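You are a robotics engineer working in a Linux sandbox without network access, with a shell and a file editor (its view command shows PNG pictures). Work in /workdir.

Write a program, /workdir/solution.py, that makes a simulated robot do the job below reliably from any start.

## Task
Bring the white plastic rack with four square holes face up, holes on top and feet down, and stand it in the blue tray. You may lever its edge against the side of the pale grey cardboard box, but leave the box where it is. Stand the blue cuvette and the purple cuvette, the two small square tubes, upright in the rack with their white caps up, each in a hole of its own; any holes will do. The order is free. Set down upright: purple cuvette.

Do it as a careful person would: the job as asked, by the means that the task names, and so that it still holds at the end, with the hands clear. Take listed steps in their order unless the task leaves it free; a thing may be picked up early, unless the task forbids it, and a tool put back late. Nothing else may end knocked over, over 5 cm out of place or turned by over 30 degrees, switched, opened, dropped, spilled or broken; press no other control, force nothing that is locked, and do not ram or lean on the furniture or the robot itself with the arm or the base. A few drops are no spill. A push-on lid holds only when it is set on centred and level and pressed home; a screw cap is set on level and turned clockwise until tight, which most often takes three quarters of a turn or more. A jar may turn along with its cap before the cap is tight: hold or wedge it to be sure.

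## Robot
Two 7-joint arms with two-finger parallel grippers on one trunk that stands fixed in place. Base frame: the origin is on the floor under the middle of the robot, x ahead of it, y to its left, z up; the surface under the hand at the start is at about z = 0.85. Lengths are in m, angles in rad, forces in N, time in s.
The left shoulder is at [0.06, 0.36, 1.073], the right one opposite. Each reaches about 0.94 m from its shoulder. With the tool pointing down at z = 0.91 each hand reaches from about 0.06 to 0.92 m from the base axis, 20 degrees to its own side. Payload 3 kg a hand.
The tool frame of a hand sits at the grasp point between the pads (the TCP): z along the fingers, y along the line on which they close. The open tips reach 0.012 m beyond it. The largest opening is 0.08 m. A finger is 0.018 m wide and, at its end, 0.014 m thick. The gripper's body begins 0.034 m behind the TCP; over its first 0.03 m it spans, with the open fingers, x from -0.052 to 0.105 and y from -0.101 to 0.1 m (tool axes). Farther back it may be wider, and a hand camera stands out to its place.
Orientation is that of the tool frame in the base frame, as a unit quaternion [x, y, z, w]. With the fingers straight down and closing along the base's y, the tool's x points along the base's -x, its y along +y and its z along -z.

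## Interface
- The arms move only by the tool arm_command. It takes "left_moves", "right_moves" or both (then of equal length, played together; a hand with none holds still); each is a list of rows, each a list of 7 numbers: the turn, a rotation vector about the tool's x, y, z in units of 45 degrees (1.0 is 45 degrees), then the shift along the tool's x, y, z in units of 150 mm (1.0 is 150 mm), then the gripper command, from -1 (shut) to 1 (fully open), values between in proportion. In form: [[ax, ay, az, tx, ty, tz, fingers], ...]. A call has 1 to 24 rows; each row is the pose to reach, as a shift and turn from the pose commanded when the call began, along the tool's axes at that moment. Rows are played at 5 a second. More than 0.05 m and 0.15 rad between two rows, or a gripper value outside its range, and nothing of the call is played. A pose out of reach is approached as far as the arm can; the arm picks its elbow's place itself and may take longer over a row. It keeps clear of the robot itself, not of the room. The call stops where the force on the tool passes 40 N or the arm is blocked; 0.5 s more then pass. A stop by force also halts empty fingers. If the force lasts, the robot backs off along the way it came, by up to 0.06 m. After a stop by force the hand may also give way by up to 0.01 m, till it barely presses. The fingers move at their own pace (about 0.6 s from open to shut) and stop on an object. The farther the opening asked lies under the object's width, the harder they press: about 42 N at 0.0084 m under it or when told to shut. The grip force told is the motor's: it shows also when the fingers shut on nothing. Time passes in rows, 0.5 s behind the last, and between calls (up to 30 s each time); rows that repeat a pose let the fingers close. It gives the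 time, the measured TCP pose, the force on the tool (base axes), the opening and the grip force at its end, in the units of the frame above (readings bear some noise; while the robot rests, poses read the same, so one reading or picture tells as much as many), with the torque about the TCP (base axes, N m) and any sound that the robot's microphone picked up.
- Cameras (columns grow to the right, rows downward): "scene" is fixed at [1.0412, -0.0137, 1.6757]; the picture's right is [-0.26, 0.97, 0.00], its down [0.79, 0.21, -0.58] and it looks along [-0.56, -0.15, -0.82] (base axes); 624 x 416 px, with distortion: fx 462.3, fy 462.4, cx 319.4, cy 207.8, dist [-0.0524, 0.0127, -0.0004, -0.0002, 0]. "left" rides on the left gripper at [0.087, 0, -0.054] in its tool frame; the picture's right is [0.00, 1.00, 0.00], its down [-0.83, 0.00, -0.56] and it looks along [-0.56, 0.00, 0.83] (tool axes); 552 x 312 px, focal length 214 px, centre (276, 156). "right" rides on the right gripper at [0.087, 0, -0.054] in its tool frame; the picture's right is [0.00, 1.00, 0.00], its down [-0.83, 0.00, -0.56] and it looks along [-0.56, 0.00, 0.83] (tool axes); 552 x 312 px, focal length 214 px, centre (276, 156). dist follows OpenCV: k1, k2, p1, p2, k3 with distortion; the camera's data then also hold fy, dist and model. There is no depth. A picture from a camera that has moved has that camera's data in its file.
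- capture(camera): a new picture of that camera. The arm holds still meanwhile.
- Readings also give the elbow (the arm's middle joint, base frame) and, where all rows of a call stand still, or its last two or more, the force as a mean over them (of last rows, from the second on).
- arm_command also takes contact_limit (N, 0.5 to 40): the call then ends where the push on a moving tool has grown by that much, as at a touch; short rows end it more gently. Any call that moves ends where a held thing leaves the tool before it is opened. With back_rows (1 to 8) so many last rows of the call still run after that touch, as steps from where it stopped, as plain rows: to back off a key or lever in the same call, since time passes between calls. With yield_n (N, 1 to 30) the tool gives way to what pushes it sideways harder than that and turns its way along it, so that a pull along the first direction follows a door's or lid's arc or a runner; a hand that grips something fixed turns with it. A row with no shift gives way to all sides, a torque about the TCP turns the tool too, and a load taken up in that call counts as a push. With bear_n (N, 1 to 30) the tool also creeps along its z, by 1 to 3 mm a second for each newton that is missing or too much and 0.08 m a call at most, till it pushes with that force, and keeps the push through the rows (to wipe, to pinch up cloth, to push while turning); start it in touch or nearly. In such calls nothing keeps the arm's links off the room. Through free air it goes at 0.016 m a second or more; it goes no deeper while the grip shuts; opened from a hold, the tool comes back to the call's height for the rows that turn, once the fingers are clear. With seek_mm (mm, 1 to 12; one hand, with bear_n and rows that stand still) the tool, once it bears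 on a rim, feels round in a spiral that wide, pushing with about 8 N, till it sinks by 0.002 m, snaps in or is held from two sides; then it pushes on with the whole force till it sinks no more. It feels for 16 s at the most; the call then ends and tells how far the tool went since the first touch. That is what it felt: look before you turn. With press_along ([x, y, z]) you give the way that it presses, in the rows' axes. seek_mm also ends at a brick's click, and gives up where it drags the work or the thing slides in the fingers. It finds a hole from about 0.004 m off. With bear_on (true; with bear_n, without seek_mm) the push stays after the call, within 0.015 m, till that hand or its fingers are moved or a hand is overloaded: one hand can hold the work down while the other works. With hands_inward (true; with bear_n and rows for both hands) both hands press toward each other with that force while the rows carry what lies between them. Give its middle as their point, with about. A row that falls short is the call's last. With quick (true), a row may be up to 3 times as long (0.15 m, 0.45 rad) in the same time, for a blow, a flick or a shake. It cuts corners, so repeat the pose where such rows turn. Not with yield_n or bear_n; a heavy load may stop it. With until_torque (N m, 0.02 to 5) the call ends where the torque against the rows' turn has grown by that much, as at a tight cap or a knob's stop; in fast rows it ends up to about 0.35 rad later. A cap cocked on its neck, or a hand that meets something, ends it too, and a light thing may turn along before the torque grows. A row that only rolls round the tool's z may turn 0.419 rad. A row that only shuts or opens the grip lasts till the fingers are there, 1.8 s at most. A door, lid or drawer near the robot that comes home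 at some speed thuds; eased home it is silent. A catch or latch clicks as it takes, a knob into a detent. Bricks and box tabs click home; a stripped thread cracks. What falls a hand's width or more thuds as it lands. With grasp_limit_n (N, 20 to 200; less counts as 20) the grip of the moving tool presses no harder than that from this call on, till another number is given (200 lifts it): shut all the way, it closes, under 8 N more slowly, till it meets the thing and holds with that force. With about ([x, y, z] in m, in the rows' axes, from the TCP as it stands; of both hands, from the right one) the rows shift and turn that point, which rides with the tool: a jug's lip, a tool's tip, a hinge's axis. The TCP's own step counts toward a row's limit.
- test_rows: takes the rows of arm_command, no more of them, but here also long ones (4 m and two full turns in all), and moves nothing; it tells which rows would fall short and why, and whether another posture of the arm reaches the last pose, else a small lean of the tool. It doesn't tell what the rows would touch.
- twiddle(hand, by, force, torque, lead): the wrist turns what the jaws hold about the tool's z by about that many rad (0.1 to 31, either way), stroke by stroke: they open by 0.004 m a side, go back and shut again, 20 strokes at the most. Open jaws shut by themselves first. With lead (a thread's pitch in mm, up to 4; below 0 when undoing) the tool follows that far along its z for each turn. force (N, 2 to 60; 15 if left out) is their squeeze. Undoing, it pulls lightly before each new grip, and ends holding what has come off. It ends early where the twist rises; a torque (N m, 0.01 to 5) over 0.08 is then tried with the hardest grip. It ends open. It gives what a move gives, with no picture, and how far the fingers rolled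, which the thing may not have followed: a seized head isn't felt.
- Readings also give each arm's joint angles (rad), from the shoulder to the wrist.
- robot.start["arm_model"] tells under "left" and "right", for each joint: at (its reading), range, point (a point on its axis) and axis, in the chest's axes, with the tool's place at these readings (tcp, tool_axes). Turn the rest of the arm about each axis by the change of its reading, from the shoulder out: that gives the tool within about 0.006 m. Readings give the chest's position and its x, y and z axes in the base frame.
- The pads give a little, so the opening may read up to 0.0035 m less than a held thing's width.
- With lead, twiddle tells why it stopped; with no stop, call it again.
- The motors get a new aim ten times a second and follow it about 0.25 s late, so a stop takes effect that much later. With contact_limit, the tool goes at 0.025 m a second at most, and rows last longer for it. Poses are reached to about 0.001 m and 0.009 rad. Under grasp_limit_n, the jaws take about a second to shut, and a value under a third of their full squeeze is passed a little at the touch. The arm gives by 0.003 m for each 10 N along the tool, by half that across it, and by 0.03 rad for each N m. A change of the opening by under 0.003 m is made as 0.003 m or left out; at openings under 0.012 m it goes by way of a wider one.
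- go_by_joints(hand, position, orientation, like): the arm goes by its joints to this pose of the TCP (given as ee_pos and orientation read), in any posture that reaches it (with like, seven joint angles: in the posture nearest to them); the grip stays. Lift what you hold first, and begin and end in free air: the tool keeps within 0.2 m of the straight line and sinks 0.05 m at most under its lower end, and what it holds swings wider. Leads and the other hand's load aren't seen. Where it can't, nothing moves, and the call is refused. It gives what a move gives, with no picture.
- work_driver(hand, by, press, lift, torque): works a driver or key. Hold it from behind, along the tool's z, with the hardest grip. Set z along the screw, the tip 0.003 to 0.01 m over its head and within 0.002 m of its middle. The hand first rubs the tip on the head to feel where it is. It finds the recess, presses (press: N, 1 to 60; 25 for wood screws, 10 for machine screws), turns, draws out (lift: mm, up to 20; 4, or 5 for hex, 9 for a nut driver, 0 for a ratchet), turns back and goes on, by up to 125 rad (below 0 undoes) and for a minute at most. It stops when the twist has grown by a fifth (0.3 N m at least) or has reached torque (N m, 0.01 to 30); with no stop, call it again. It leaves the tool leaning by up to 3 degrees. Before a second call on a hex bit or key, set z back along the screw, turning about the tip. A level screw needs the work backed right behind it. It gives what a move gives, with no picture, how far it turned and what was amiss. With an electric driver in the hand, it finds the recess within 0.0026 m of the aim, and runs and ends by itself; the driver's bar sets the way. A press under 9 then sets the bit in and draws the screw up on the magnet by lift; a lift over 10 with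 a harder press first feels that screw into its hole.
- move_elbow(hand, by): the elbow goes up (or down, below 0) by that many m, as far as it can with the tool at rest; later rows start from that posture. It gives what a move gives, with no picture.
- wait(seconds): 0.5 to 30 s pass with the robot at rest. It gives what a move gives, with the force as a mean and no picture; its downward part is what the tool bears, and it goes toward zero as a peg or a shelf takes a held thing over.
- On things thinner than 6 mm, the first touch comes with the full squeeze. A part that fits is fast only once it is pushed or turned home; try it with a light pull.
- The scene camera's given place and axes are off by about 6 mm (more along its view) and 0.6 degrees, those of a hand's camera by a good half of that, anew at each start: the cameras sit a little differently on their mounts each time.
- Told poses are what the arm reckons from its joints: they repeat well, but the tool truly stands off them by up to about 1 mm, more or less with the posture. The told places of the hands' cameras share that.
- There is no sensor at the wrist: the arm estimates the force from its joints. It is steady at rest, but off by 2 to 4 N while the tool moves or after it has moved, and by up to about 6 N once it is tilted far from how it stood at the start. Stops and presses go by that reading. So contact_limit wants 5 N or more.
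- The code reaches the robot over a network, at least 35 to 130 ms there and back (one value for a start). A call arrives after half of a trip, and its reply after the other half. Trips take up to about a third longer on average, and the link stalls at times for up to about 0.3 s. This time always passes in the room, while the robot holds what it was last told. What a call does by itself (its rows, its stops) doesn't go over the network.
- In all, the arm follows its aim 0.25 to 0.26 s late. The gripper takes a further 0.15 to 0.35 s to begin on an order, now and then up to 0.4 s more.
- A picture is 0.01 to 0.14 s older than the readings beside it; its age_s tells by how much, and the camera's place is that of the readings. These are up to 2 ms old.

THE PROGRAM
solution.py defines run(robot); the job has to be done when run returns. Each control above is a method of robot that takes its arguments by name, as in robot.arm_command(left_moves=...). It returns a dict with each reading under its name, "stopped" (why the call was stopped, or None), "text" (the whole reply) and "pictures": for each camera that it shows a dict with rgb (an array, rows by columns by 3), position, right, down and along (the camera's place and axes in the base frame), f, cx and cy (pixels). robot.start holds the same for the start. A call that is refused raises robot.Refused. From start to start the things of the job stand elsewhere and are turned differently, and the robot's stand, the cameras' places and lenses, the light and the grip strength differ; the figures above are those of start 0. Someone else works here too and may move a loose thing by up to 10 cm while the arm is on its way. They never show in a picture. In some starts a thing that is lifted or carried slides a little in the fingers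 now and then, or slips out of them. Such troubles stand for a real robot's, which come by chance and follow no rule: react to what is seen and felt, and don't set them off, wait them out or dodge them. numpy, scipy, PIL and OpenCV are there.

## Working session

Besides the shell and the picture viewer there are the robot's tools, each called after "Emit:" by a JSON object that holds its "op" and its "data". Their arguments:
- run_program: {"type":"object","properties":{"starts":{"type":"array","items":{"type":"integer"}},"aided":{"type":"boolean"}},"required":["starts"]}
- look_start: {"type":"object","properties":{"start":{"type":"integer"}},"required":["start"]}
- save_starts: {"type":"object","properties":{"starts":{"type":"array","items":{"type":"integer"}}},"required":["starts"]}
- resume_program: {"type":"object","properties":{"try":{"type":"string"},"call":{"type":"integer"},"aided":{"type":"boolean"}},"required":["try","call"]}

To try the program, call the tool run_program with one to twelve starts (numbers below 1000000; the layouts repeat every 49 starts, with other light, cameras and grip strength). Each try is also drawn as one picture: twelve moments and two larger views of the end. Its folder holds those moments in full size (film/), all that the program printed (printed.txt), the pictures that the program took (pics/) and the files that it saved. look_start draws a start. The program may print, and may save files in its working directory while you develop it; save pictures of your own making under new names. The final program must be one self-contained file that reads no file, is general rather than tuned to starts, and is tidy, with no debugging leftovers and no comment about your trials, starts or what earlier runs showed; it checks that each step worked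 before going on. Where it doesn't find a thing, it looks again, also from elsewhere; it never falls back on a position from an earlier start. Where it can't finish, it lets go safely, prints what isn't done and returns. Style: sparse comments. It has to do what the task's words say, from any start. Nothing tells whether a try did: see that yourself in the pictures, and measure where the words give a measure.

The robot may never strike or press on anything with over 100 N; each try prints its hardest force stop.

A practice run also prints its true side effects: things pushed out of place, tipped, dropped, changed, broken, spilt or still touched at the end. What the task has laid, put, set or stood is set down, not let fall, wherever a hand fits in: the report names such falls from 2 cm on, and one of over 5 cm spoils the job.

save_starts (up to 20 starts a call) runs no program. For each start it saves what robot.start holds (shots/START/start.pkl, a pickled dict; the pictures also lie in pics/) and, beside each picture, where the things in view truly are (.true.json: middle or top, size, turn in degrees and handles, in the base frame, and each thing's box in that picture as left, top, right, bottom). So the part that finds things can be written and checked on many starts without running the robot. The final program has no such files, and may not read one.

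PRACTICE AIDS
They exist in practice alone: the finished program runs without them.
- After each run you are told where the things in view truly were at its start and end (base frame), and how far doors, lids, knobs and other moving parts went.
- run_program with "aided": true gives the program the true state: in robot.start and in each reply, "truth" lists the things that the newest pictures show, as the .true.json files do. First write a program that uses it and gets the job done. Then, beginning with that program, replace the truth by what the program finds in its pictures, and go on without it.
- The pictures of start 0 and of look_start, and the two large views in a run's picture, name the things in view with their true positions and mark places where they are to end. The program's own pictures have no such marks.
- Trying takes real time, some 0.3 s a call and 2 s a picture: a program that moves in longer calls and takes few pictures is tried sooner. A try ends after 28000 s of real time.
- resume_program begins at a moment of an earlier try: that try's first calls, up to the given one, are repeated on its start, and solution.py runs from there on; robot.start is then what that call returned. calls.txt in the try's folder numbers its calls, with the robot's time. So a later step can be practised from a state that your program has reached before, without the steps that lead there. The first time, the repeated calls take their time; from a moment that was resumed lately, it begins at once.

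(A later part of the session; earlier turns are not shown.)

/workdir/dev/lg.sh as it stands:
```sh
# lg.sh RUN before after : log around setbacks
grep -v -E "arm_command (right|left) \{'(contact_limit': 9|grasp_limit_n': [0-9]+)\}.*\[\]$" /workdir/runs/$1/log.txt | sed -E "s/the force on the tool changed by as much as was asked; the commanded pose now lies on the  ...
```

```bash
cd /workdir && grep -l leant runs/011*/log.txt; ls runs/011_start38; W=200 sh dev/lg.sh 011_start38 10 4
```

```text
calls.txt
dump.pkl
film
film.png
log.txt
pics
printed.txt
solution.py
 17.4 c016 seek box 4v (851.6 -197.4 908.8|x -0.01 1.00 0 z 0 0 1.00) q0.59/300 ERR[ 0.6 2.6 -1.2] tilt0 
 17.4 c016 seek tray 4v (667.7 -59.4 857.8|x 0.17 0.99 0 z 0 0 1.00) q0.98/408 ERR[-0.3 0.6 -0.2] tilt0 
 17.4 c016 seek rack 4v (725.1 -312.2 859.5|x -0.60 0.80 0 z 0 0 -1.00) q0.98/329 ERR[ 1.1 -0.2 -0.5] tilt180 [2.7s]
 17.4 c016 seek purple 4v (579.7 -243.9 856.3|x 0 1.00 0 z 0 0 1.00) q0.93/232 ERR[-0.3 0.1 0.3] tilt89 
 17.4 c016 seek blue 4v (559.4 -123.7 856.3|x 0 1.00 0 z 0 0 1.00) q0.95/232 ERR[-0.6 0.3 0.3] tilt89 
 17.4 c016 identify 4v missing [] box:0.99/301 tray:0.98/408 rack:0.97/328 ERR[ 1.2 -0.3 -0.8] tilt180 purple:0.93/232 ERR[-0.3 -0. -0. ] tilt89 blue:0.95/232 ERR[-0.6 0.2 0.2] tilt89 undone ['rack', 
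 29.2 c022 calibrate [ 1.6 -1.8 0.4 -5.6 0.5 7.9] [-1.4 1.8 -0.1 -4.5 0.2 4.9] 
 29.2 c023 plan_pick right rack at (724.9 -312.6 859.2|x -0.60 0.80 0.01 z -0.01 0 -1.00) tool (658.4 -272.6 872.4|x -0.80 -0.60 0 z -0.01 0 -1.00) grip (-29.0 -72.0 12.6|x 0 1.00 0 z 0 0 1.00) open 0
 31.0 c025 refit rack d[-0.6 0.6 -0. ] r[ 0. 0. -0.5] q0.02/77 ERR[72.3 25. -0.8] tilt180 
 31.0 c025 seek rack 1v (651.1 -336.9 861.7|x 0.56 -0.83 0.05 z 0.06 -0.02 -1.00) q0.66/87 ERR[-0.9 0.1 1.7] tilt180 
 31.0 c025 PRINT Setback: the rack is not seen where it was
 40.3 c035 seek rack 3v (636.6 -341.4 859.5|x 0.58 -0.81 0 z 0 0 -1.00) q0.82/247 ERR[-0.4 0.6 -0.5] tilt180 [2.2s]
 40.3 c035 identify 3v missing [] box:0.96/105 tray:0.96/145 rack:0.82/247 ERR[-0.4 0.6 -0.5] tilt180 purple:0.96/144 ERR[-0.7 -0. 0.4] tilt89 blue:0.92/69 ERR[-0.7 -0. 0.3] tilt89 undone ['rack', 'pu
 40.3 c036 plan_pick right rack at (636.6 -341.4 859.5|x -0.58 0.81 0 z 0 0 -1.00) tool (636.6 -341.4 864.5|x 0.58 -0.81 0 z 0 0 -1.00) grip (0.0 0.0 5.0|x -1.00 0 0 z 0 0 1.00) open 0.050 
 45.3 c038 refit rack d[ 1.4 -0.7 0.2] r[ 0.1 0.1 -0. ] q0.87/81 ERR[ 1.1 -0.2 -0.3] tilt180 
 52.0 c044 right {} z0.8993 e1.34 w0.0000 21.1 [-1.9, 0.7, 0.1] ['stopped in row 5 (right hand): the held thing left the tool; the commanded pose is now the measured one']
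 53.7 c044 PRINT Setback: the rack has left the fingers
 64.6 c055 seek rack 3v (637.8 -339.9 859.7|x 0.54 -0.84 0 z 0 0 -1.00) q0.86/261 [2.0s]
 64.6 c055 identify 3v missing [] box:0.97/100 tray:0.98/159 purple:0.92/146 blue:0.93/144 rack:0.86/261 undone ['rack', 'purple', 'blue'] [2.1s]
 64.6 c056 test: right hand would fall short: row 21.. (row 21: joint 7 at its end ; short by 01 m and 0.942 rad; another posture of the arm r
 64.6 c057 plan_pick right rack at (637.8 -339.9 859.7|x 0.54 -0.84 0 z 0 0 -1.00) tool (637.8 -339.8 864.7|x 0.54 -0.84 0 z 0 0 -1.00) grip (0.0 0.0 5.0|x 1.00 0 0 z 0 0 1.00) open 0.050 
--
 205.9 c157 go_by_joints right {} z1.2206 e1.37 w0.0796 0.1 [-1.7, 0.7, -1.0] []
 211.4 c158 plan_pick right purple at (579.3 -244.5 856.2|x 0 1.00 0 z 0 0 1.00) tool (579.4 -223.2 865.1|x 0 0.97 -0.26 z 0 -0.26 -0.97) grip (-18.3 -0.0 14.1|x 0.97 0 -0.26 z -0.26 0 -0.97) open 0.0
 215.8 c160 refit purple d[ 0.7 0.8 -0.1] r[ 0. -0. 0.7] q0.71/52 ERR[-0. 0.3 0. ] tilt89 
 222.8 c165 in_hand purple (-18.5 0.1 13.7|x 0.97 0 -0.26 z -0.26 0 -0.97) d[-0.1 0.1 -0.3] r[-0. 0.2 0. ] q0.62/18 ERR[ 0.5 0.4 -0.1] tilt89 
 222.8 c166 test: right hand would fall short: row 16.. (row 16: joint 2, 7 at its end ; short by 0.0 m and 1.885 rad; another
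 222.8 c166 way_to NONE (584.5 -245.7 932.4|x 0.22 -0.13 0.97 z 0.84 -0.48 -0.26) q[ 0.7 0.3 -0.4 2.2 -0.2 0.8 2. ] 
 222.8 c167 test: right hand would fall short: row 18.. (row 18: joint 2, 7 at its end ; short by 0.0 m and 1.885 rad; another posture
 222.8 c167 way_to NONE (587.7 -302.6 932.4|x 0.13 -0.22 0.97 z 0.48 -0.84 -0.26) q[ 0.7 0.3 -0.4 2.2 -0.2 0.8 2. ] 
 222.8 c168 plan_place right bench (591.8 -370.0 876.0|x 0 0 1.00 z 0 1.00 0) tool (591.9 -361.5 932.4|x 0 -0.26 0.97 z 0 -0.97 -0.26) top 0.962 
 228.2 c170 right {} z0.9625 e1.31 w0.0000 22.1 [-2.7, 2.2, 0.5] ['stopped in row 4 (right hand): the held thing left the tool; the commanded pose is now the measured one']
 229.7 c170 PRINT Setback: the purple has left the fingers
 238.1 c180 seek purple 3v (555.8 -313.9 856.3|x -0.81 0.59 0 z 0 0 1.00) q0.94/172 ERR[-0.2 0.1 0.3] tilt89 
 238.1 c180 identify 3v missing [] box:0.97/103 tray:0.98/166 rack:0.77/155 ERR[-0.3 0.2 -0. ] tilt0 blue:0.67/20 ERR[-0.2 0.1 -0.1] tilt0 purple:0.94/172 ERR[-0.2 0.1 0.3] tilt89 undone ['purple'] 
 238.1 c181 plan_pick right purple at (555.8 -313.9 856.3|x -0.81 0.59 0 z 0 0 1.00) tool (538.2 -301.2 865.6|x -0.76 0.55 -0.34 z 0.28 -0.20 -0.94) grip (-17.2 0.0 16.1|x 0.94 0 -0.34 z -0.34 0 -0.94
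 245.0 c184 refit purple d[ 0. -0.1 -0.1] r[0. 0. 0.] q0.80/52 ERR[-0.2 -0.1 0.2] tilt89 
 251.3 c188 in_hand purple (-17.7 0.0 15.9|x 0.94 0 -0.34 z -0.34 0 -0.94) d[-0.2 0. -0.4] r[ 0. 0.1 -0. ] q0.27/17 ERR[-0.4 -0.2 -0.3] tilt89 
 251.3 c189 plan_place right bench (591.8 -340.0 876.0|x 0 0 1.00 z 0 1.00 0) tool (591.8 -330.6 933.0|x 0 -0.34 0.94 z 0 -0.94 -0.34) top 0.963 
 251.3 c190 right {} z0.9638 e1.34 w0.0000 20.0 [-2.0, -0.8, 0.6] ['stopped in row 21 (right hand): the held thing left the tool; the commanded pose is now the measured one']
 256.3 c190 PRINT Setback: the purple has left the fingers
 265.5 c200 seek purple 3v (555.6 -365.0 856.3|x -0.25 -0.97 0 z 0 0 1.00) q0.94/172 ERR[-0.4 -1. 0.3] tilt89 
 265.5 c200 identify 3v missing [] box:0.97/97 tray:0.98/165 rack:0.80/148 ERR[ 0.4 1.5 -0.1] tilt0 blue:0.74/17 ERR[ 0.3 1.5 -0.1] tilt0 purple:0.94/172 ERR[-0.4 -1. 0.3] tilt89 undone ['purple'] 
 265.5 c200 plan_pick right purple at (555.6 -365.0 856.3|x -0.25 -0.97 0 z 0 0 1.00) NONE 
 270.8 c203 go_by_joints right {} z1.2199 e1.37 w0.0796 0.0 [-1.0, -0.3, 1.1] []
--
 345.1 c262 refit rack d[-0.1 -0.1 -0.3] r[ 0.1 -0. 0. ] q0.90/59 ERR[-0.5 -0.9 -0.2] tilt0 
 346.7 c265 right {'contact_limit': 6} z0.8966 e1.29 w0.0121 29.0 [-1.4, 0.4, 1.7] ["stopped in row 23 (right hand): touch"]
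 351.8 c265 lower 0.9 
 362.9 c276 seek purple 3v (690.0 19.9 863.9|x -0.49 0.86 -0.11 z 0.02 0.14 0.99) q0.90/147 ERR[-0. 0.9 -0.1] tilt97 
 362.9 c276 identify 3v missing [] box:0.97/99 tray:0.99/291 rack:0.91/343 ERR[-0.6 -0.1 -0.3] tilt0 blue:0.85/110 ERR[-0.5 -0. -0. ] tilt0 purple:0.89/147 ERR[-0. 0.9 -0.1] tilt97 undone ['purple'] 
 362.9 c276 plan_pick right purple at (690.0 19.9 863.9|x -0.49 0.86 -0.11 z -0.06 0.10 0.99) NONE 
 368.9 c279 plan_pick right purple at (690.0 19.9 863.9|x -0.49 0.86 -0.11 z -0.06 0.10 0.99) NONE 
 368.9 c279 plan_pick right purple detour at (690.0 19.9 863.9|x -0.49 0.86 -0.11 z -0.06 0.10 0.99) NONE 
 368.9 c279 plan_pick left purple at (690.0 19.9 863.9|x -0.49 0.86 -0.11 z -0.06 0.10 0.99) NONE 
 368.9 c279 plan_pick left purple detour at (690.0 19.9 863.9|x -0.49 0.86 -0.11 z -0.06 0.10 0.99) NONE 
 368.9 c279 PRINT Setback: nothing can be grasped
 368.9 c279 way_to NONE (625.1 2.5 980.0|x -0.97 -0.26 0 z 0 0 -1.00) q[-0.1 -0.7 -0.1 2.3 -0.1 1.5 -0.2] 
 368.9 c279 way_to NONE (568.3 -12.7 1050.0|x -0.97 -0.26 0 z 0 0 -1.00) q[-0.1 -0.7 -0.1 2.3 -0.1 1.5 -0.2] 
 377.0 c287 way_to NONE (737.5 -27.6 980.0|x 0.71 -0.71 0 z 0 0 -1.00) q[ 0.1 0.6 0.4 1.6 -0.2 1.1 -0.7] 
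 379.9 c290 move_elbow right {} z1.0498 e1.20 w0.0796 0.0 [-1.9, 1.4, 0.3] ['right hand out of reach, approached as far as the arm can: row 1']
 381.3 c291 identify 3v missing [] box:0.97/101 tray:0.98/274 rack:0.94/343 ERR[-0.7 -0.8 -0.1] tilt0 blue:0.83/106 ERR[-1.1 -1.4 -0.1] tilt0 purple:0.95/175 ERR[-0.4 0.1 0.2] tilt97 undone ['purple']
 381.3 c291 plan_pick right purple at (689.6 19.1 864.2|x -0.50 0.86 -0.11 z -0.06 0.10 0.99) NONE 
 381.3 c293 move_elbow right {} z1.0498 e1.20 w0.0796 0.1 [-1.7, 1.3, 0.1] ['right hand out of reach, approached as far as the arm can: row 1']
 388.4 c295 plan_pick right purple at (689.6 19.1 864.2|x -0.50 0.86 -0.11 z -0.06 0.10 0.99) NONE 
 388.4 c295 plan_pick right purple detour at (689.6 19.1 864.2|x -0.50 0.86 -0.11 z -0.06 0.10 0.99) NONE 
 388.4 c295 plan_pick left purple at (689.6 19.1 864.2|x -0.50 0.86 -0.11 z -0.06 0.10 0.99) NONE 
 388.4 c295 plan_pick left purple detour at (689.6 19.1 864.2|x -0.50 0.86 -0.11 z -0.06 0.10 0.99) NONE 
 388.4 c295 PRINT Setback: nothing can be grasped
 388.4 c295 way_to NONE (624.6 1.7 980.0|x -0.97 -0.26 0 z 0 0 -1.00) q[-0.6 -0.7 0.2 2.3 0.1 1.5 -0.4] 
 388.4 c295 way_to NONE (567.8 -13.5 1050.0|x -0.97 -0.26 0 z 0 0 -1.00) q[-0.6 -0.7 0.2 2.3 0.1 1.5 -0.4] 
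 396.0 c302 way_to NONE (737.1 -28.4 980.0|x 0.71 -0.71 0 z 0 0 -1.00) q[-0.2 0.7 0.9 1.6 -0.6 1.2 -0.5] 
 398.8 c305 move_elbow right {} z1.0506 e1.21 w0.0796 0.1 [-1.3, -0.4, 0.8] ['right hand out of reach, approached as far as the arm can: row 1']
 400.5 c306 identify 3v missing [] box:0.94/113 tray:0.98/275 rack:0.93/344 ERR[-0.6 -0.9 -0.2] tilt0 blue:0.89/106 ERR[-1.1 -1.2 -0.2] tilt0 purple:0.94/173 ERR[-0.4 -0.1 0. ] tilt97 undone ['purple'
 400.5 c306 plan_pick right purple at (689.6 18.9 864.0|x -0.50 0.86 -0.11 z -0.06 0.10 0.99) NONE 
 400.5 c308 move_elbow right {} z1.0500 e1.21 w0.0796 0.0 [-2.0, 0.8, 0.9] ['right hand out of reach, approached as far as the arm can: row 1']
 407.5 c310 plan_pick right purple at (689.6 18.9 864.0|x -0.50 0.86 -0.11 z -0.06 0.10 0.99) NONE 
 407.5 c310 plan_pick right purple detour at (689.6 18.9 864.0|x -0.50 0.86 -0.11 z -0.06 0.10 0.99) NONE 
 407.5 c310 plan_pick left purple at (689.6 18.9 864.0|x -0.50 0.86 -0.11 z -0.06 0.10 0.99) NONE 
 407.5 c310 plan_pick left purple detour at (689.6 18.9 864.0|x -0.50 0.86 -0.11 z -0.06 0.10 0.99) NONE 
 407.5 c310 PRINT Setback: nothing can be grasped
 407.5 c310 way_to NONE (624.7 1.5 980.0|x -0.97 -0.26 0 z 0 0 -1.00) q[-0.2 -0.7 -0.1 2.3 -0. 1.5 -0.3] 
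 407.5 c310 way_to NONE (567.9 -13.7 1050.0|x -0.97 -0.26 0 z 0 0 -1.00) q[-0.2 -0.7 -0.1 2.3 -0. 1.5 -0.3] 
 418.9 c320 move_elbow right {} z0.9791 e1.24 w0.0796 0.0 [-1.6, 0.1, 0.9] ['right hand out of reach, approached as far as the arm can: row 1']
 420.4 c321 identify 3v missing [] box:0.97/86 tray:0.98/275 rack:0.94/341 ERR[-0.7 -0.7 -0.2] tilt0 blue:0.83/109 ERR[-1.2 -1. 0. ] tilt0 purple:0.95/169 ERR[-0.4 0. 0.3] tilt97 undone ['purple'] 
 420.4 c321 plan_pick right purple at (689.6 19.0 864.3|x -0.50 0.86 -0.11 z -0.06 0.10 0.99) NONE 
 425.6 c324 plan_pick right purple at (689.6 19.0 864.3|x -0.50 0.86 -0.11 z -0.06 0.10 0.99) NONE 
 425.6 c324 plan_pick right purple detour at (689.6 19.0 864.3|x -0.50 0.86 -0.11 z -0.06 0.10 0.99) NONE 
 425.6 c324 plan_pick left purple at (689.6 19.0 864.3|x -0.50 0.86 -0.11 z -0.06 0.10 0.99) NONE 
 425.6 c324 plan_pick left purple detour at (689.6 19.0 864.3|x -0.50 0.86 -0.11 z -0.06 0.10 0.99) NONE 
 425.6 c324 PRINT Setback: nothing can be grasped
 425.6 c324 way_to NONE (624.7 1.7 980.0|x -0.97 -0.26 0 z 0 0 -1.00) q[-0.1 -0.7 -0.2 2.3 -0.1 1.5 -0.2] 
 425.6 c324 way_to NONE (567.9 -13.6 1050.0|x -0.97 -0.26 0 z 0 0 -1.00) q[-0.1 -0.7 -0.2 2.3 -0.1 1.5 -0.2] 
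 434.4 c331 way_to NONE (737.1 -28.5 980.0|x 0.71 -0.71 0 z 0 0 -1.00) q[ 0.2 0.5 0.4 1.6 -0.2 1.1 -0.7] 
 437.2 c334 move_elbow right {} z1.0494 e1.21 w0.0796 0.1 [-2.8, 1.2, -0.3] ['right hand out of reach, approached as far as the arm can: row 1']
 438.0 c335 identify 3v missing [] box:0.97/113 tray:0.98/274 rack:0.94/344 ERR[-0.6 -0.7 -0.2] tilt0 blue:0.86/106 ERR[-1.1 -0.9 -0.3] tilt0 purple:0.95/170 ERR[-0.4 0.2 0. ] tilt97 undone ['purple']
 438.0 c335 plan_pick right purple at (689.6 19.2 864.0|x -0.50 0.86 -0.11 z -0.05 0.10 0.99) NONE 
 438.0 c337 move_elbow right {} z1.0494 e1.21 w0.0796 0.0 [-2.6, 1.4, -0.4] ['right hand out of reach, approached as far as the arm can: row 1']
 444.3 c339 plan_pick right purple at (689.6 19.2 864.0|x -0.50 0.86 -0.11 z -0.05 0.10 0.99) NONE 
 444.3 c339 plan_pick right purple detour at (689.6 19.2 864.0|x -0.50 0.86 -0.11 z -0.05 0.10 0.99) NONE 
 444.3 c339 plan_pick left purple at (689.6 19.2 864.0|x -0.50 0.86 -0.11 z -0.05 0.10 0.99) NONE 
 444.3 c339 plan_pick left purple detour at (689.6 19.2 864.0|x -0.50 0.86 -0.11 z -0.05 0.10 0.99) NONE 
 444.3 c339 PRINT Setback: nothing can be grasped
 444.3 c339 way_to NONE (624.7 1.8 980.0|x -0.97 -0.26 0 z 0 0 -1.00) q[-0.5 -0.7 0.2 2.3 0.1 1.5 -0.4] 
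 444.3 c339 way_to NONE (567.9 -13.5 1050.0|x -0.97 -0.26 0 z 0 0 -1.00) q[-0.5 -0.7 0.2 2.3 0.1 1.5 -0.4] 
 452.4 c345 way_to NONE (737.1 -28.4 980.0|x 0.71 -0.71 0 z 0 0 -1.00) q[-0.2 0.7 0.9 1.6 -0.6 1.2 -0.5] 
 455.0 c348 move_elbow right {} z1.0503 e1.19 w0.0796 0.0 [-2.8, 0.8, 0.3] ['right hand out of reach, approached as far as the arm can: row 1']
 456.6 c349 identify 3v missing [] box:0.97/114 tray:0.98/275 rack:0.94/343 ERR[-0.6 -0.9 -0.1] tilt0 blue:0.86/111 ERR[-1. -1.1 -0.2] tilt0 purple:0.95/171 ERR[-0.5 0.1 -0. ] tilt97 undone ['purple']
 456.6 c349 plan_pick right purple at (689.5 19.1 864.0|x -0.50 0.86 -0.11 z -0.06 0.10 0.99) NONE 
 456.6 c351 move_elbow right {} z1.0503 e1.19 w0.0796 0.0 [-2.8, 0.6, 0.3] ['right hand out of reach, approached as far as the arm can: row 1']
 463.4 c354 go_by_joints right {} z1.2200 e1.37 w0.0796 0.1 [-1.7, 0.2, -0.5] []
 465.4 c354 plan_pick right purple at (689.5 19.1 864.0|x -0.50 0.86 -0.11 z -0.06 0.10 0.99) NONE 
 465.4 c354 plan_pick right purple detour at (689.5 19.1 864.0|x -0.50 0.86 -0.11 z -0.06 0.10 0.99) NONE 
 465.4 c354 plan_pick left purple at (689.5 19.1 864.0|x -0.50 0.86 -0.11 z -0.06 0.10 0.99) NONE 
 465.4 c354 plan_pick left purple detour at (689.5 19.1 864.0|x -0.50 0.86 -0.11 z -0.06 0.10 0.99) NONE 
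 465.4 c354 PRINT Setback: nothing can be grasped
 465.4 c354 way_to NONE (624.6 1.7 980.0|x -0.97 -0.26 0 z 0 0 -1.00) q[-0.3 -0.7 -0. 2.3 -0. 1.5 -0.3] 
 465.4 c354 way_to NONE (567.8 -13.5 1050.0|x -0.97 -0.26 0 z 0 0 -1.00) q[-0.3 -0.7 -0. 2.3 -0. 1.5 -0.3] 
 473.1 c361 way_to NONE (737.0 -28.4 980.0|x 0.71 -0.71 0 z 0 0 -1.00) q[-0. 0.6 0.6 1.6 -0.4 1.1 -0.6] 
 475.7 c364 move_elbow right {} z1.0504 e1.20 w0.0796 0.1 [-0.4, 1.6, 0.0] ['right hand out of reach, approached as far as the arm can: row 1']
 476.9 c365 identify 3v missing [] box:0.97/113 tray:0.98/275 rack:0.94/344 ERR[-0.7 -0.8 -0.2] tilt0 blue:0.83/106 ERR[-1.2 -1.2 -0.3] tilt0 purple:0.94/175 ERR[-0.5 0. 0.1] tilt97 undone ['purple'] 
 476.9 c365 plan_pick right purple at (689.5 19.0 864.1|x -0.50 0.86 -0.11 z -0.06 0.10 0.99) NONE 
 476.9 c367 move_elbow right {} z1.0499 e1.21 w0.0796 0.0 [-0.9, 0.2, 0.7] ['right hand out of reach, approached as far as the arm can: row 1']
 483.8 c369 plan_pick right purple at (689.5 19.0 864.1|x -0.50 0.86 -0.11 z -0.06 0.10 0.99) NONE 
 483.8 c369 plan_pick right purple detour at (689.5 19.0 864.1|x -0.50 0.86 -0.11 z -0.06 0.10 0.99) NONE 
 483.8 c369 plan_pick left purple at (689.5 19.0 864.1|x -0.50 0.86 -0.11 z -0.06 0.10 0.99) NONE 
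 483.8 c369 plan_pick left purple detour at (689.5 19.0 864.1|x -0.50 0.86 -0.11 z -0.06 0.10 0.99) NONE 
 483.8 c369 PRINT Setback: nothing can be grasped
 483.8 c369 way_to NONE (624.6 1.6 980.0|x -0.97 -0.26 0 z 0 0 -1.00) q[-0.3 -0.7 0. 2.3 0. 1.5 -0.3] 
 483.8 c369 way_to NONE (567.8 -13.6 1050.0|x -0.97 -0.26 0 z 0 0 -1.00) q[-0.3 -0.7 0. 2.3 0. 1.5 -0.3] 
 493.6 c378 move_elbow right {} z0.9803 e1.24 w0.0796 0.0 [-0.9, 0.6, 1.4] ['right hand out of reach, approached as far as the arm can: row 1']
 495.2 c379 identify 3v missing [] box:0.97/95 tray:0.98/275 rack:0.93/341 ERR[-0.6 -0.6 -0.3] tilt0 blue:0.81/109 ERR[-0.9 -1.3 -0.2] tilt0 purple:0.93/167 ERR[-0.4 0.3 -0.2] tilt97 undone ['purple']
 495.2 c379 plan_pick right purple at (689.6 19.3 863.8|x -0.50 0.86 -0.11 z -0.06 0.10 0.99) NONE 
 500.4 c382 plan_pick right purple at (689.6 19.3 863.8|x -0.50 0.86 -0.11 z -0.06 0.10 0.99) NONE 
 500.4 c382 plan_pick right purple detour at (689.6 19.3 863.8|x -0.50 0.86 -0.11 z -0.06 0.10 0.99) NONE 
 500.4 c382 plan_pick left purple at (689.6 19.3 863.8|x -0.50 0.86 -0.11 z -0.06 0.10 0.99) NONE 
 500.4 c382 plan_pick left purple detour at (689.6 19.3 863.8|x -0.50 0.86 -0.11 z -0.06 0.10 0.99) NONE 
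 500.4 c382 PRINT Setback: nothing can be grasped
 500.4 c382 way_to NONE (624.7 1.9 980.0|x -0.97 -0.26 0 z 0 0 -1.00) q[-0.1 -0.7 -0.1 2.3 -0.1 1.5 -0.2] 
 500.4 c382 way_to NONE (567.9 -13.3 1050.0|x -0.97 -0.26 0 z 0 0 -1.00) q[-0.1 -0.7 -0.1 2.3 -0.1 1.5 -0.2] 
 507.9 c389 way_to NONE (737.1 -28.2 980.0|x 0.71 -0.71 0 z 0 0 -1.00) q[ 0.1 0.5 0.4 1.6 -0.2 1.1 -0.7] 
 510.4 c392 move_elbow right {} z1.0506 e1.20 w0.0796 0.1 [-1.7, 0.5, -0.9] ['right hand out of reach, approached as far as the arm can: row 1']
 511.5 c393 identify 3v missing [] box:0.97/114 tray:0.98/274 rack:0.95/344 ERR[-0.5 -0.7 -0.1] tilt0 blue:0.84/101 ERR[-0.8 -0.9 -0.2] tilt0 purple:0.94/172 ERR[-0.4 0.2 0.1] tilt97 undone ['purple']
 511.5 c393 plan_pick right purple at (689.6 19.2 864.1|x -0.50 0.86 -0.11 z -0.06 0.10 0.99) NONE 
 511.5 c395 move_elbow right {} z1.0506 e1.21 w0.0796 0.2 [-2.5, 2.1, 1.1] ['right hand out of reach, approached as far as the arm can: row 1']
 517.8 c397 plan_pick right purple at (689.6 19.2 864.1|x -0.50 0.86 -0.11 z -0.06 0.10 0.99) NONE 
 517.8 c397 plan_pick right purple detour at (689.6 19.2 864.1|x -0.50 0.86 -0.11 z -0.06 0.10 0.99) NONE 
 517.8 c397 plan_pick left purple at (689.6 19.2 864.1|x -0.50 0.86 -0.11 z -0.06 0.10 0.99) NONE 
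 517.8 c397 plan_pick left purple detour at (689.6 19.2 864.1|x -0.50 0.86 -0.11 z -0.06 0.10 0.99) NONE 
 517.8 c397 PRINT Setback: nothing can be grasped
 517.8 c397 way_to NONE (624.7 1.8 980.0|x -0.97 -0.26 0 z 0 0 -1.00) q[-0.1 -0.7 -0.1 2.3 -0.1 1.5 -0.2] 
 517.8 c397 way_to NONE (567.9 -13.4 1050.0|x -0.97 -0.26 0 z 0 0 -1.00) q[-0.1 -0.7 -0.1 2.3 -0.1 1.5 -0.2] 
 525.1 c404 way_to NONE (737.2 -28.3 980.0|x 0.71 -0.71 0 z 0 0 -1.00) q[ 0.1 0.6 0.5 1.6 -0.3 1.1 -0.7] 
 527.6 c407 move_elbow right {} z1.0502 e1.21 w0.0796 0.0 [-1.9, 0.0, 0.7] ['right hand out of reach, approached as far as the arm can: row 1']
 528.8 c408 identify 3v missing [] box:0.97/111 tray:0.98/275 rack:0.94/344 ERR[-0.7 -0.7 -0.1] tilt0 blue:0.91/111 ERR[-1.2 -1.1 -0.2] tilt0 purple:0.94/175 ERR[-0.5 0.1 0.3] tilt97 undone ['purple']
 528.8 c408 plan_pick right purple at (689.5 19.1 864.3|x -0.50 0.86 -0.11 z -0.06 0.10 0.99) NONE 
 528.8 c410 move_elbow right {} z1.0501 e1.21 w0.0796 0.1 [-2.0, -0.2, 0.8] ['right hand out of reach, approached as far as the arm can: row 1']
 535.8 c412 plan_pick right purple at (689.5 19.1 864.3|x -0.50 0.86 -0.11 z -0.06 0.10 0.99) NONE 
 535.8 c412 plan_pick right purple detour at (689.5 19.1 864.3|x -0.50 0.86 -0.11 z -0.06 0.10 0.99) NONE 
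 535.8 c412 plan_pick left purple at (689.5 19.1 864.3|x -0.50 0.86 -0.11 z -0.06 0.10 0.99) NONE 
 535.8 c412 plan_pick left purple detour at (689.5 19.1 864.3|x -0.50 0.86 -0.11 z -0.06 0.10 0.99) NONE 
 535.8 c412 PRINT Setback: nothing can be grasped
 535.8 c412 way_to NONE (624.6 1.7 980.0|x -0.97 -0.26 0 z 0 0 -1.00) q[-0.3 -0.7 0. 2.3 0. 1.5 -0.3] 
 535.8 c412 way_to NONE (567.8 -13.5 1050.0|x -0.97 -0.26 0 z 0 0 -1.00) q[-0.3 -0.7 0. 2.3 0. 1.5 -0.3] 
 544.6 c419 way_to NONE (737.1 -28.4 980.0|x 0.71 -0.71 0 z 0 0 -1.00) q[-0. 0.6 0.6 1.6 -0.4 1.1 -0.6] 
 547.2 c422 move_elbow right {} z1.0493 e1.21 w0.0796 0.0 [-2.4, 0.4, 1.4] ['right hand out of reach, approached as far as the arm can: row 1']
 548.5 c423 identify 3v missing [] box:0.97/114 tray:0.98/275 rack:0.94/344 ERR[-0.6 -0.6 -0.1] tilt0 blue:0.86/106 ERR[-1. -1.1 -0.2] tilt0 purple:0.94/174 ERR[-0.4 0.2 0. ] tilt97 undone ['purple'] 
 548.5 c423 plan_pick right purple at (689.6 19.2 864.0|x -0.49 0.86 -0.11 z -0.06 0.10 0.99) NONE 
 548.5 c425 move_elbow right {} z1.0492 e1.21 w0.0796 0.0 [-2.9, -0.1, 1.0] ['right hand out of reach, approached as far as the arm can: row 1']
 555.3 c427 plan_pick right purple at (689.6 19.2 864.0|x -0.49 0.86 -0.11 z -0.06 0.10 0.99) NONE 
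 555.3 c427 plan_pick right purple detour at (689.6 19.2 864.0|x -0.49 0.86 -0.11 z -0.06 0.10 0.99) NONE 
 555.3 c427 plan_pick left purple at (689.6 19.2 864.0|x -0.49 0.86 -0.11 z -0.06 0.10 0.99) NONE 
 555.3 c427 plan_pick left purple detour at (689.6 19.2 864.0|x -0.49 0.86 -0.11 z -0.06 0.10 0.99) NONE 
 555.3 c427 PRINT Setback: nothing can be grasped
 555.3 c427 way_to NONE (624.7 1.8 980.0|x -0.97 -0.26 0 z 0 0 -1.00) q[-0.4 -0.7 0. 2.3 0. 1.5 -0.3] 
 555.3 c427 way_to NONE (567.9 -13.4 1050.0|x -0.97 -0.26 0 z 0 0 -1.00) q[-0.4 -0.7 0. 2.3 0. 1.5 -0.3] 
 563.0 c434 way_to NONE (737.2 -28.3 980.0|x 0.71 -0.71 0 z 0 0 -1.00) q[-0.1 0.6 0.7 1.6 -0.4 1.1 -0.6] 
 566.3 c437 move_elbow right {} z1.0495 e1.21 w0.0796 0.0 [-1.0, 1.2, 0.8] ['right hand out of reach, approached as far as the arm can: row 1']
 567.6 c438 identify 3v missing [] box:0.97/114 tray:0.98/274 rack:0.95/345 ERR[-0.7 -0.6 -0.2] tilt0 blue:0.82/106 ERR[-1.1 -1.3 -0.4] tilt0 purple:0.95/174 ERR[-0.5 0.3 0.1] tilt97 undone ['purple']
 567.6 c438 plan_pick right purple at (689.5 19.3 864.1|x -0.50 0.86 -0.11 z -0.06 0.10 0.99) NONE 
 567.6 c440 move_elbow right {} z1.0496 e1.21 w0.0796 0.0 [-0.8, 0.6, 0.8] ['right hand out of reach, approached as far as the arm can: row 1']
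 573.9 c442 plan_pick right purple at (689.5 19.3 864.1|x -0.50 0.86 -0.11 z -0.06 0.10 0.99) NONE 
 573.9 c442 plan_pick right purple detour at (689.5 19.3 864.1|x -0.50 0.86 -0.11 z -0.06 0.10 0.99) NONE 
 573.9 c442 plan_pick left purple at (689.5 19.3 864.1|x -0.50 0.86 -0.11 z -0.06 0.10 0.99) NONE 
 573.9 c442 plan_pick left purple detour at (689.5 19.3 864.1|x -0.50 0.86 -0.11 z -0.06 0.10 0.99) NONE 
 573.9 c442 PRINT Setback: nothing can be grasped
 573.9 c442 way_to NONE (624.6 1.9 980.0|x -0.97 -0.26 0 z 0 0 -1.00) q[-0.3 -0.7 0. 2.3 0. 1.5 -0.3] 
 573.9 c442 way_to NONE (567.8 -13.3 1050.0|x -0.97 -0.26 0 z 0 0 -1.00) q[-0.3 -0.7 0. 2.3 0. 1.5 -0.3] 
 580.5 c448 way_to NONE (737.0 -28.2 980.0|x 0.71 -0.71 0 z 0 0 -1.00) q[-0.1 0.6 0.7 1.6 -0.4 1.1 -0.6] 
 583.0 c451 move_elbow right {} z1.0488 e1.21 w0.0796 0.0 [-0.8, 0.0, -0.6] ['right hand out of reach, approached as far as the arm can: row 1']
 585.1 c453 identify 3v missing [] box:0.97/114 tray:0.98/275 rack:0.94/343 ERR[-0.6 -0.7 -0.2] tilt0 blue:0.82/101 ERR[-1.2 -0.8 -0.2] tilt0 purple:0.94/175 ERR[-0.4 0.1 0.1] tilt97 undone ['purple']
 585.1 c453 plan_pick right purple at (689.6 19.1 864.1|x -0.49 0.86 -0.11 z -0.06 0.10 0.99) NONE 
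 585.1 c455 move_elbow right {} z1.0499 e1.21 w0.0796 0.1 [-1.7, -0.2, 1.1] ['right hand out of reach, approached as far as the arm can: row 1']
 592.0 c457 plan_pick right purple at (689.6 19.1 864.1|x -0.49 0.86 -0.11 z -0.06 0.10 0.99) NONE 
 592.0 c457 plan_pick right purple detour at (689.6 19.1 864.1|x -0.49 0.86 -0.11 z -0.06 0.10 0.99) NONE 
 592.0 c457 plan_pick left purple at (689.6 19.1 864.1|x -0.49 0.86 -0.11 z -0.06 0.10 0.99) NONE 
 592.0 c457 plan_pick left purple detour at (689.6 19.1 864.1|x -0.49 0.86 -0.11 z -0.06 0.10 0.99) NONE 
 592.0 c457 PRINT Setback: nothing can be grasped
 592.0 c457 way_to NONE (624.6 1.7 980.0|x -0.97 -0.26 0 z 0 0 -1.00) q[-0.3 -0.7 0. 2.3 0. 1.5 -0.3] 
 592.0 c457 way_to NONE (567.8 -13.5 1050.0|x -0.97 -0.26 0 z 0 0 -1.00) q[-0.3 -0.7 0. 2.3 0. 1.5 -0.3] 
 599.4 c463 way_to NONE (737.1 -28.4 980.0|x 0.71 -0.71 0 z 0 0 -1.00) q[-0. 0.6 0.6 1.6 -0.4 1.1 -0.6] 
 602.1 c466 move_elbow right {} z1.0489 e1.20 w0.0796 0.1 [-2.5, 1.8, 0.7] ['right hand out of reach, approached as far as the arm can: row 1']
 603.5 c467 identify 3v missing [] box:0.97/113 tray:0.98/273 rack:0.95/342 ERR[-0.9 -0.9 -0.3] tilt0 blue:0.91/106 ERR[-1.3 -1.2 -0.3] tilt0 purple:0.94/174 ERR[-0.6 0.1 -0.2] tilt97 undone ['purple'
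 603.5 c467 plan_pick right purple at (689.4 19.1 863.8|x -0.50 0.86 -0.11 z -0.05 0.09 0.99) NONE 
 603.5 c469 move_elbow right {} z1.0489 e1.20 w0.0796 0.1 [-2.6, 1.8, 0.8] ['right hand out of reach, approached as far as the arm can: row 1']
 611.0 c472 go_by_joints right {} z1.2204 e1.37 w0.0796 0.1 [-2.5, -0.1, 1.1] []
 612.6 c472 plan_pick right purple at (689.4 19.1 863.8|x -0.50 0.86 -0.11 z -0.05 0.09 0.99) NONE 
 612.6 c472 plan_pick right purple detour at (689.4 19.1 863.8|x -0.50 0.86 -0.11 z -0.05 0.09 0.99) NONE 
 612.6 c472 plan_pick left purple at (689.4 19.1 863.8|x -0.50 0.86 -0.11 z -0.05 0.09 0.99) NONE 
 612.6 c472 plan_pick left purple detour at (689.4 19.1 863.8|x -0.50 0.86 -0.11 z -0.05 0.09 0.99) NONE 
 612.6 c472 PRINT Setback: nothing can be grasped
 612.6 c472 way_to NONE (624.5 1.7 980.0|x -0.97 -0.26 0 z 0 0 -1.00) q[-0.3 -0.7 -0. 2.3 -0. 1.5 -0.3] 
 612.6 c472 way_to NONE (567.7 -13.5 1050.0|x -0.97 -0.26 0 z 0 0 -1.00) q[-0.3 -0.7 -0. 2.3 -0. 1.5 -0.3] 
 620.7 c479 way_to NONE (736.9 -28.4 980.0|x 0.71 -0.71 0 z 0 0 -1.00) q[-0. 0.6 0.6 1.6 -0.4 1.1 -0.6] 
 623.2 c482 move_elbow right {} z1.0507 e1.20 w0.0796 0.1 [-0.9, 0.7, 1.1] ['right hand out of reach, approached as far as the arm can: row 1']
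 624.4 c483 identify 3v missing [] box:0.97/113 tray:0.98/275 rack:0.95/344 ERR[-0.6 -0.7 -0.2] tilt0 blue:0.81/101 ERR[-1. -1. -0.2] tilt0 purple:0.94/173 ERR[-0.5 0.1 0.2] tilt97 undone ['purple'] 
 624.4 c483 plan_pick right purple at (689.5 19.1 864.2|x -0.50 0.86 -0.11 z -0.06 0.10 0.99) NONE 
 624.4 c485 move_elbow right {} z1.0503 e1.21 w0.0796 0.1 [-0.7, 0.8, 1.0] ['right hand out of reach, approached as far as the arm can: row 1']
 631.3 c487 plan_pick right purple at (689.5 19.1 864.2|x -0.50 0.86 -0.11 z -0.06 0.10 0.99) NONE 
 631.3 c487 plan_pick right purple detour at (689.5 19.1 864.2|x -0.50 0.86 -0.11 z -0.06 0.10 0.99) NONE 
 631.3 c487 plan_pick left purple at (689.5 19.1 864.2|x -0.50 0.86 -0.11 z -0.06 0.10 0.99) NONE 
 631.3 c487 plan_pick left purple detour at (689.5 19.1 864.2|x -0.50 0.86 -0.11 z -0.06 0.10 0.99) NONE 
 631.3 c487 PRINT Setback: nothing can be grasped
 631.3 c487 way_to NONE (624.6 1.7 980.0|x -0.97 -0.26 0 z 0 0 -1.00) q[-0.4 -0.7 0.1 2.3 0. 1.5 -0.4] 
 631.3 c487 way_to NONE (567.8 -13.6 1050.0|x -0.97 -0.26 0 z 0 0 -1.00) q[-0.4 -0.7 0.1 2.3 0. 1.5 -0.4] 
 639.7 c494 way_to NONE (737.1 -28.5 980.0|x 0.71 -0.71 0 z 0 0 -1.00) q[-0.1 0.6 0.8 1.6 -0.5 1.1 -0.6] 
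 642.4 c497 move_elbow right {} z1.0505 e1.19 w0.0796 0.1 [-1.0, 1.1, 0.4] ['right hand out of reach, approached as far as the arm can: row 1']
 643.9 c498 identify 3v missing [] box:0.96/115 tray:0.98/275 rack:0.93/344 ERR[-0.6 -0.8 -0.3] tilt0 blue:0.82/106 ERR[-1. -1.1 -0.3] tilt0 purple:0.94/173 ERR[-0.4 0. -0. ] tilt97 undone ['purple'] 
 643.9 c498 plan_pick right purple at (689.6 19.0 864.0|x -0.50 0.86 -0.11 z -0.06 0.09 0.99) NONE 
 643.9 c500 move_elbow right {} z1.0505 e1.19 w0.0796 0.1 [-1.1, 0.9, 0.3] ['right hand out of reach, approached as far as the arm can: row 1']
 651.3 c503 go_by_joints right {} z1.2197 e1.37 w0.0796 0.2 [-0.3, 1.1, 1.4] []
 653.9 c503 plan_pick right purple at (689.6 19.0 864.0|x -0.50 0.86 -0.11 z -0.06 0.09 0.99) NONE 
 653.9 c503 plan_pick right purple detour at (689.6 19.0 864.0|x -0.50 0.86 -0.11 z -0.06 0.09 0.99) NONE 
 653.9 c503 plan_pick left purple at (689.6 19.0 864.0|x -0.50 0.86 -0.11 z -0.06 0.09 0.99) NONE 
 653.9 c503 plan_pick left purple detour at (689.6 19.0 864.0|x -0.50 0.86 -0.11 z -0.06 0.09 0.99) NONE 
 653.9 c503 PRINT Setback: nothing can be grasped
 653.9 c503 way_to NONE (624.7 1.6 980.0|x -0.97 -0.26 0 z 0 0 -1.00) q[-0.3 -0.7 -0. 2.3 -0. 1.5 -0.3] 
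 653.9 c503 way_to NONE (567.9 -13.6 1050.0|x -0.97 -0.26 0 z 0 0 -1.00) q[-0.3 -0.7 -0. 2.3 -0. 1.5 -0.3] 
 666.1 c514 move_elbow right {} z0.9803 e1.25 w0.0796 0.0 [-0.7, 0.1, 1.1] ['right hand out of reach, approached as far as the arm can: row 1']
 667.6 c515 identify 3v missing [] box:0.97/95 tray:0.98/275 rack:0.94/340 ERR[-0.6 -0.7 -0.2] tilt0 blue:0.78/109 ERR[-0.9 -1.3 -0.1] tilt0 purple:0.93/168 ERR[-0.2 -0.1 0.2] tilt97 undone ['purple']
 667.6 c515 plan_pick right purple at (689.8 18.9 864.2|x -0.50 0.86 -0.11 z -0.06 0.10 0.99) NONE 
 673.7 c518 plan_pick right purple at (689.8 18.9 864.2|x -0.50 0.86 -0.11 z -0.06 0.10 0.99) NONE 
 673.7 c518 plan_pick right purple detour at (689.8 18.9 864.2|x -0.50 0.86 -0.11 z -0.06 0.10 0.99) NONE 
 673.7 c518 plan_pick left purple at (689.8 18.9 864.2|x -0.50 0.86 -0.11 z -0.06 0.10 0.99) NONE 
 673.7 c518 plan_pick left purple detour at (689.8 18.9 864.2|x -0.50 0.86 -0.11 z -0.06 0.10 0.99) NONE 
 673.7 c518 PRINT Setback: nothing can be grasped
 673.7 c518 PRINT Not done: purple
```

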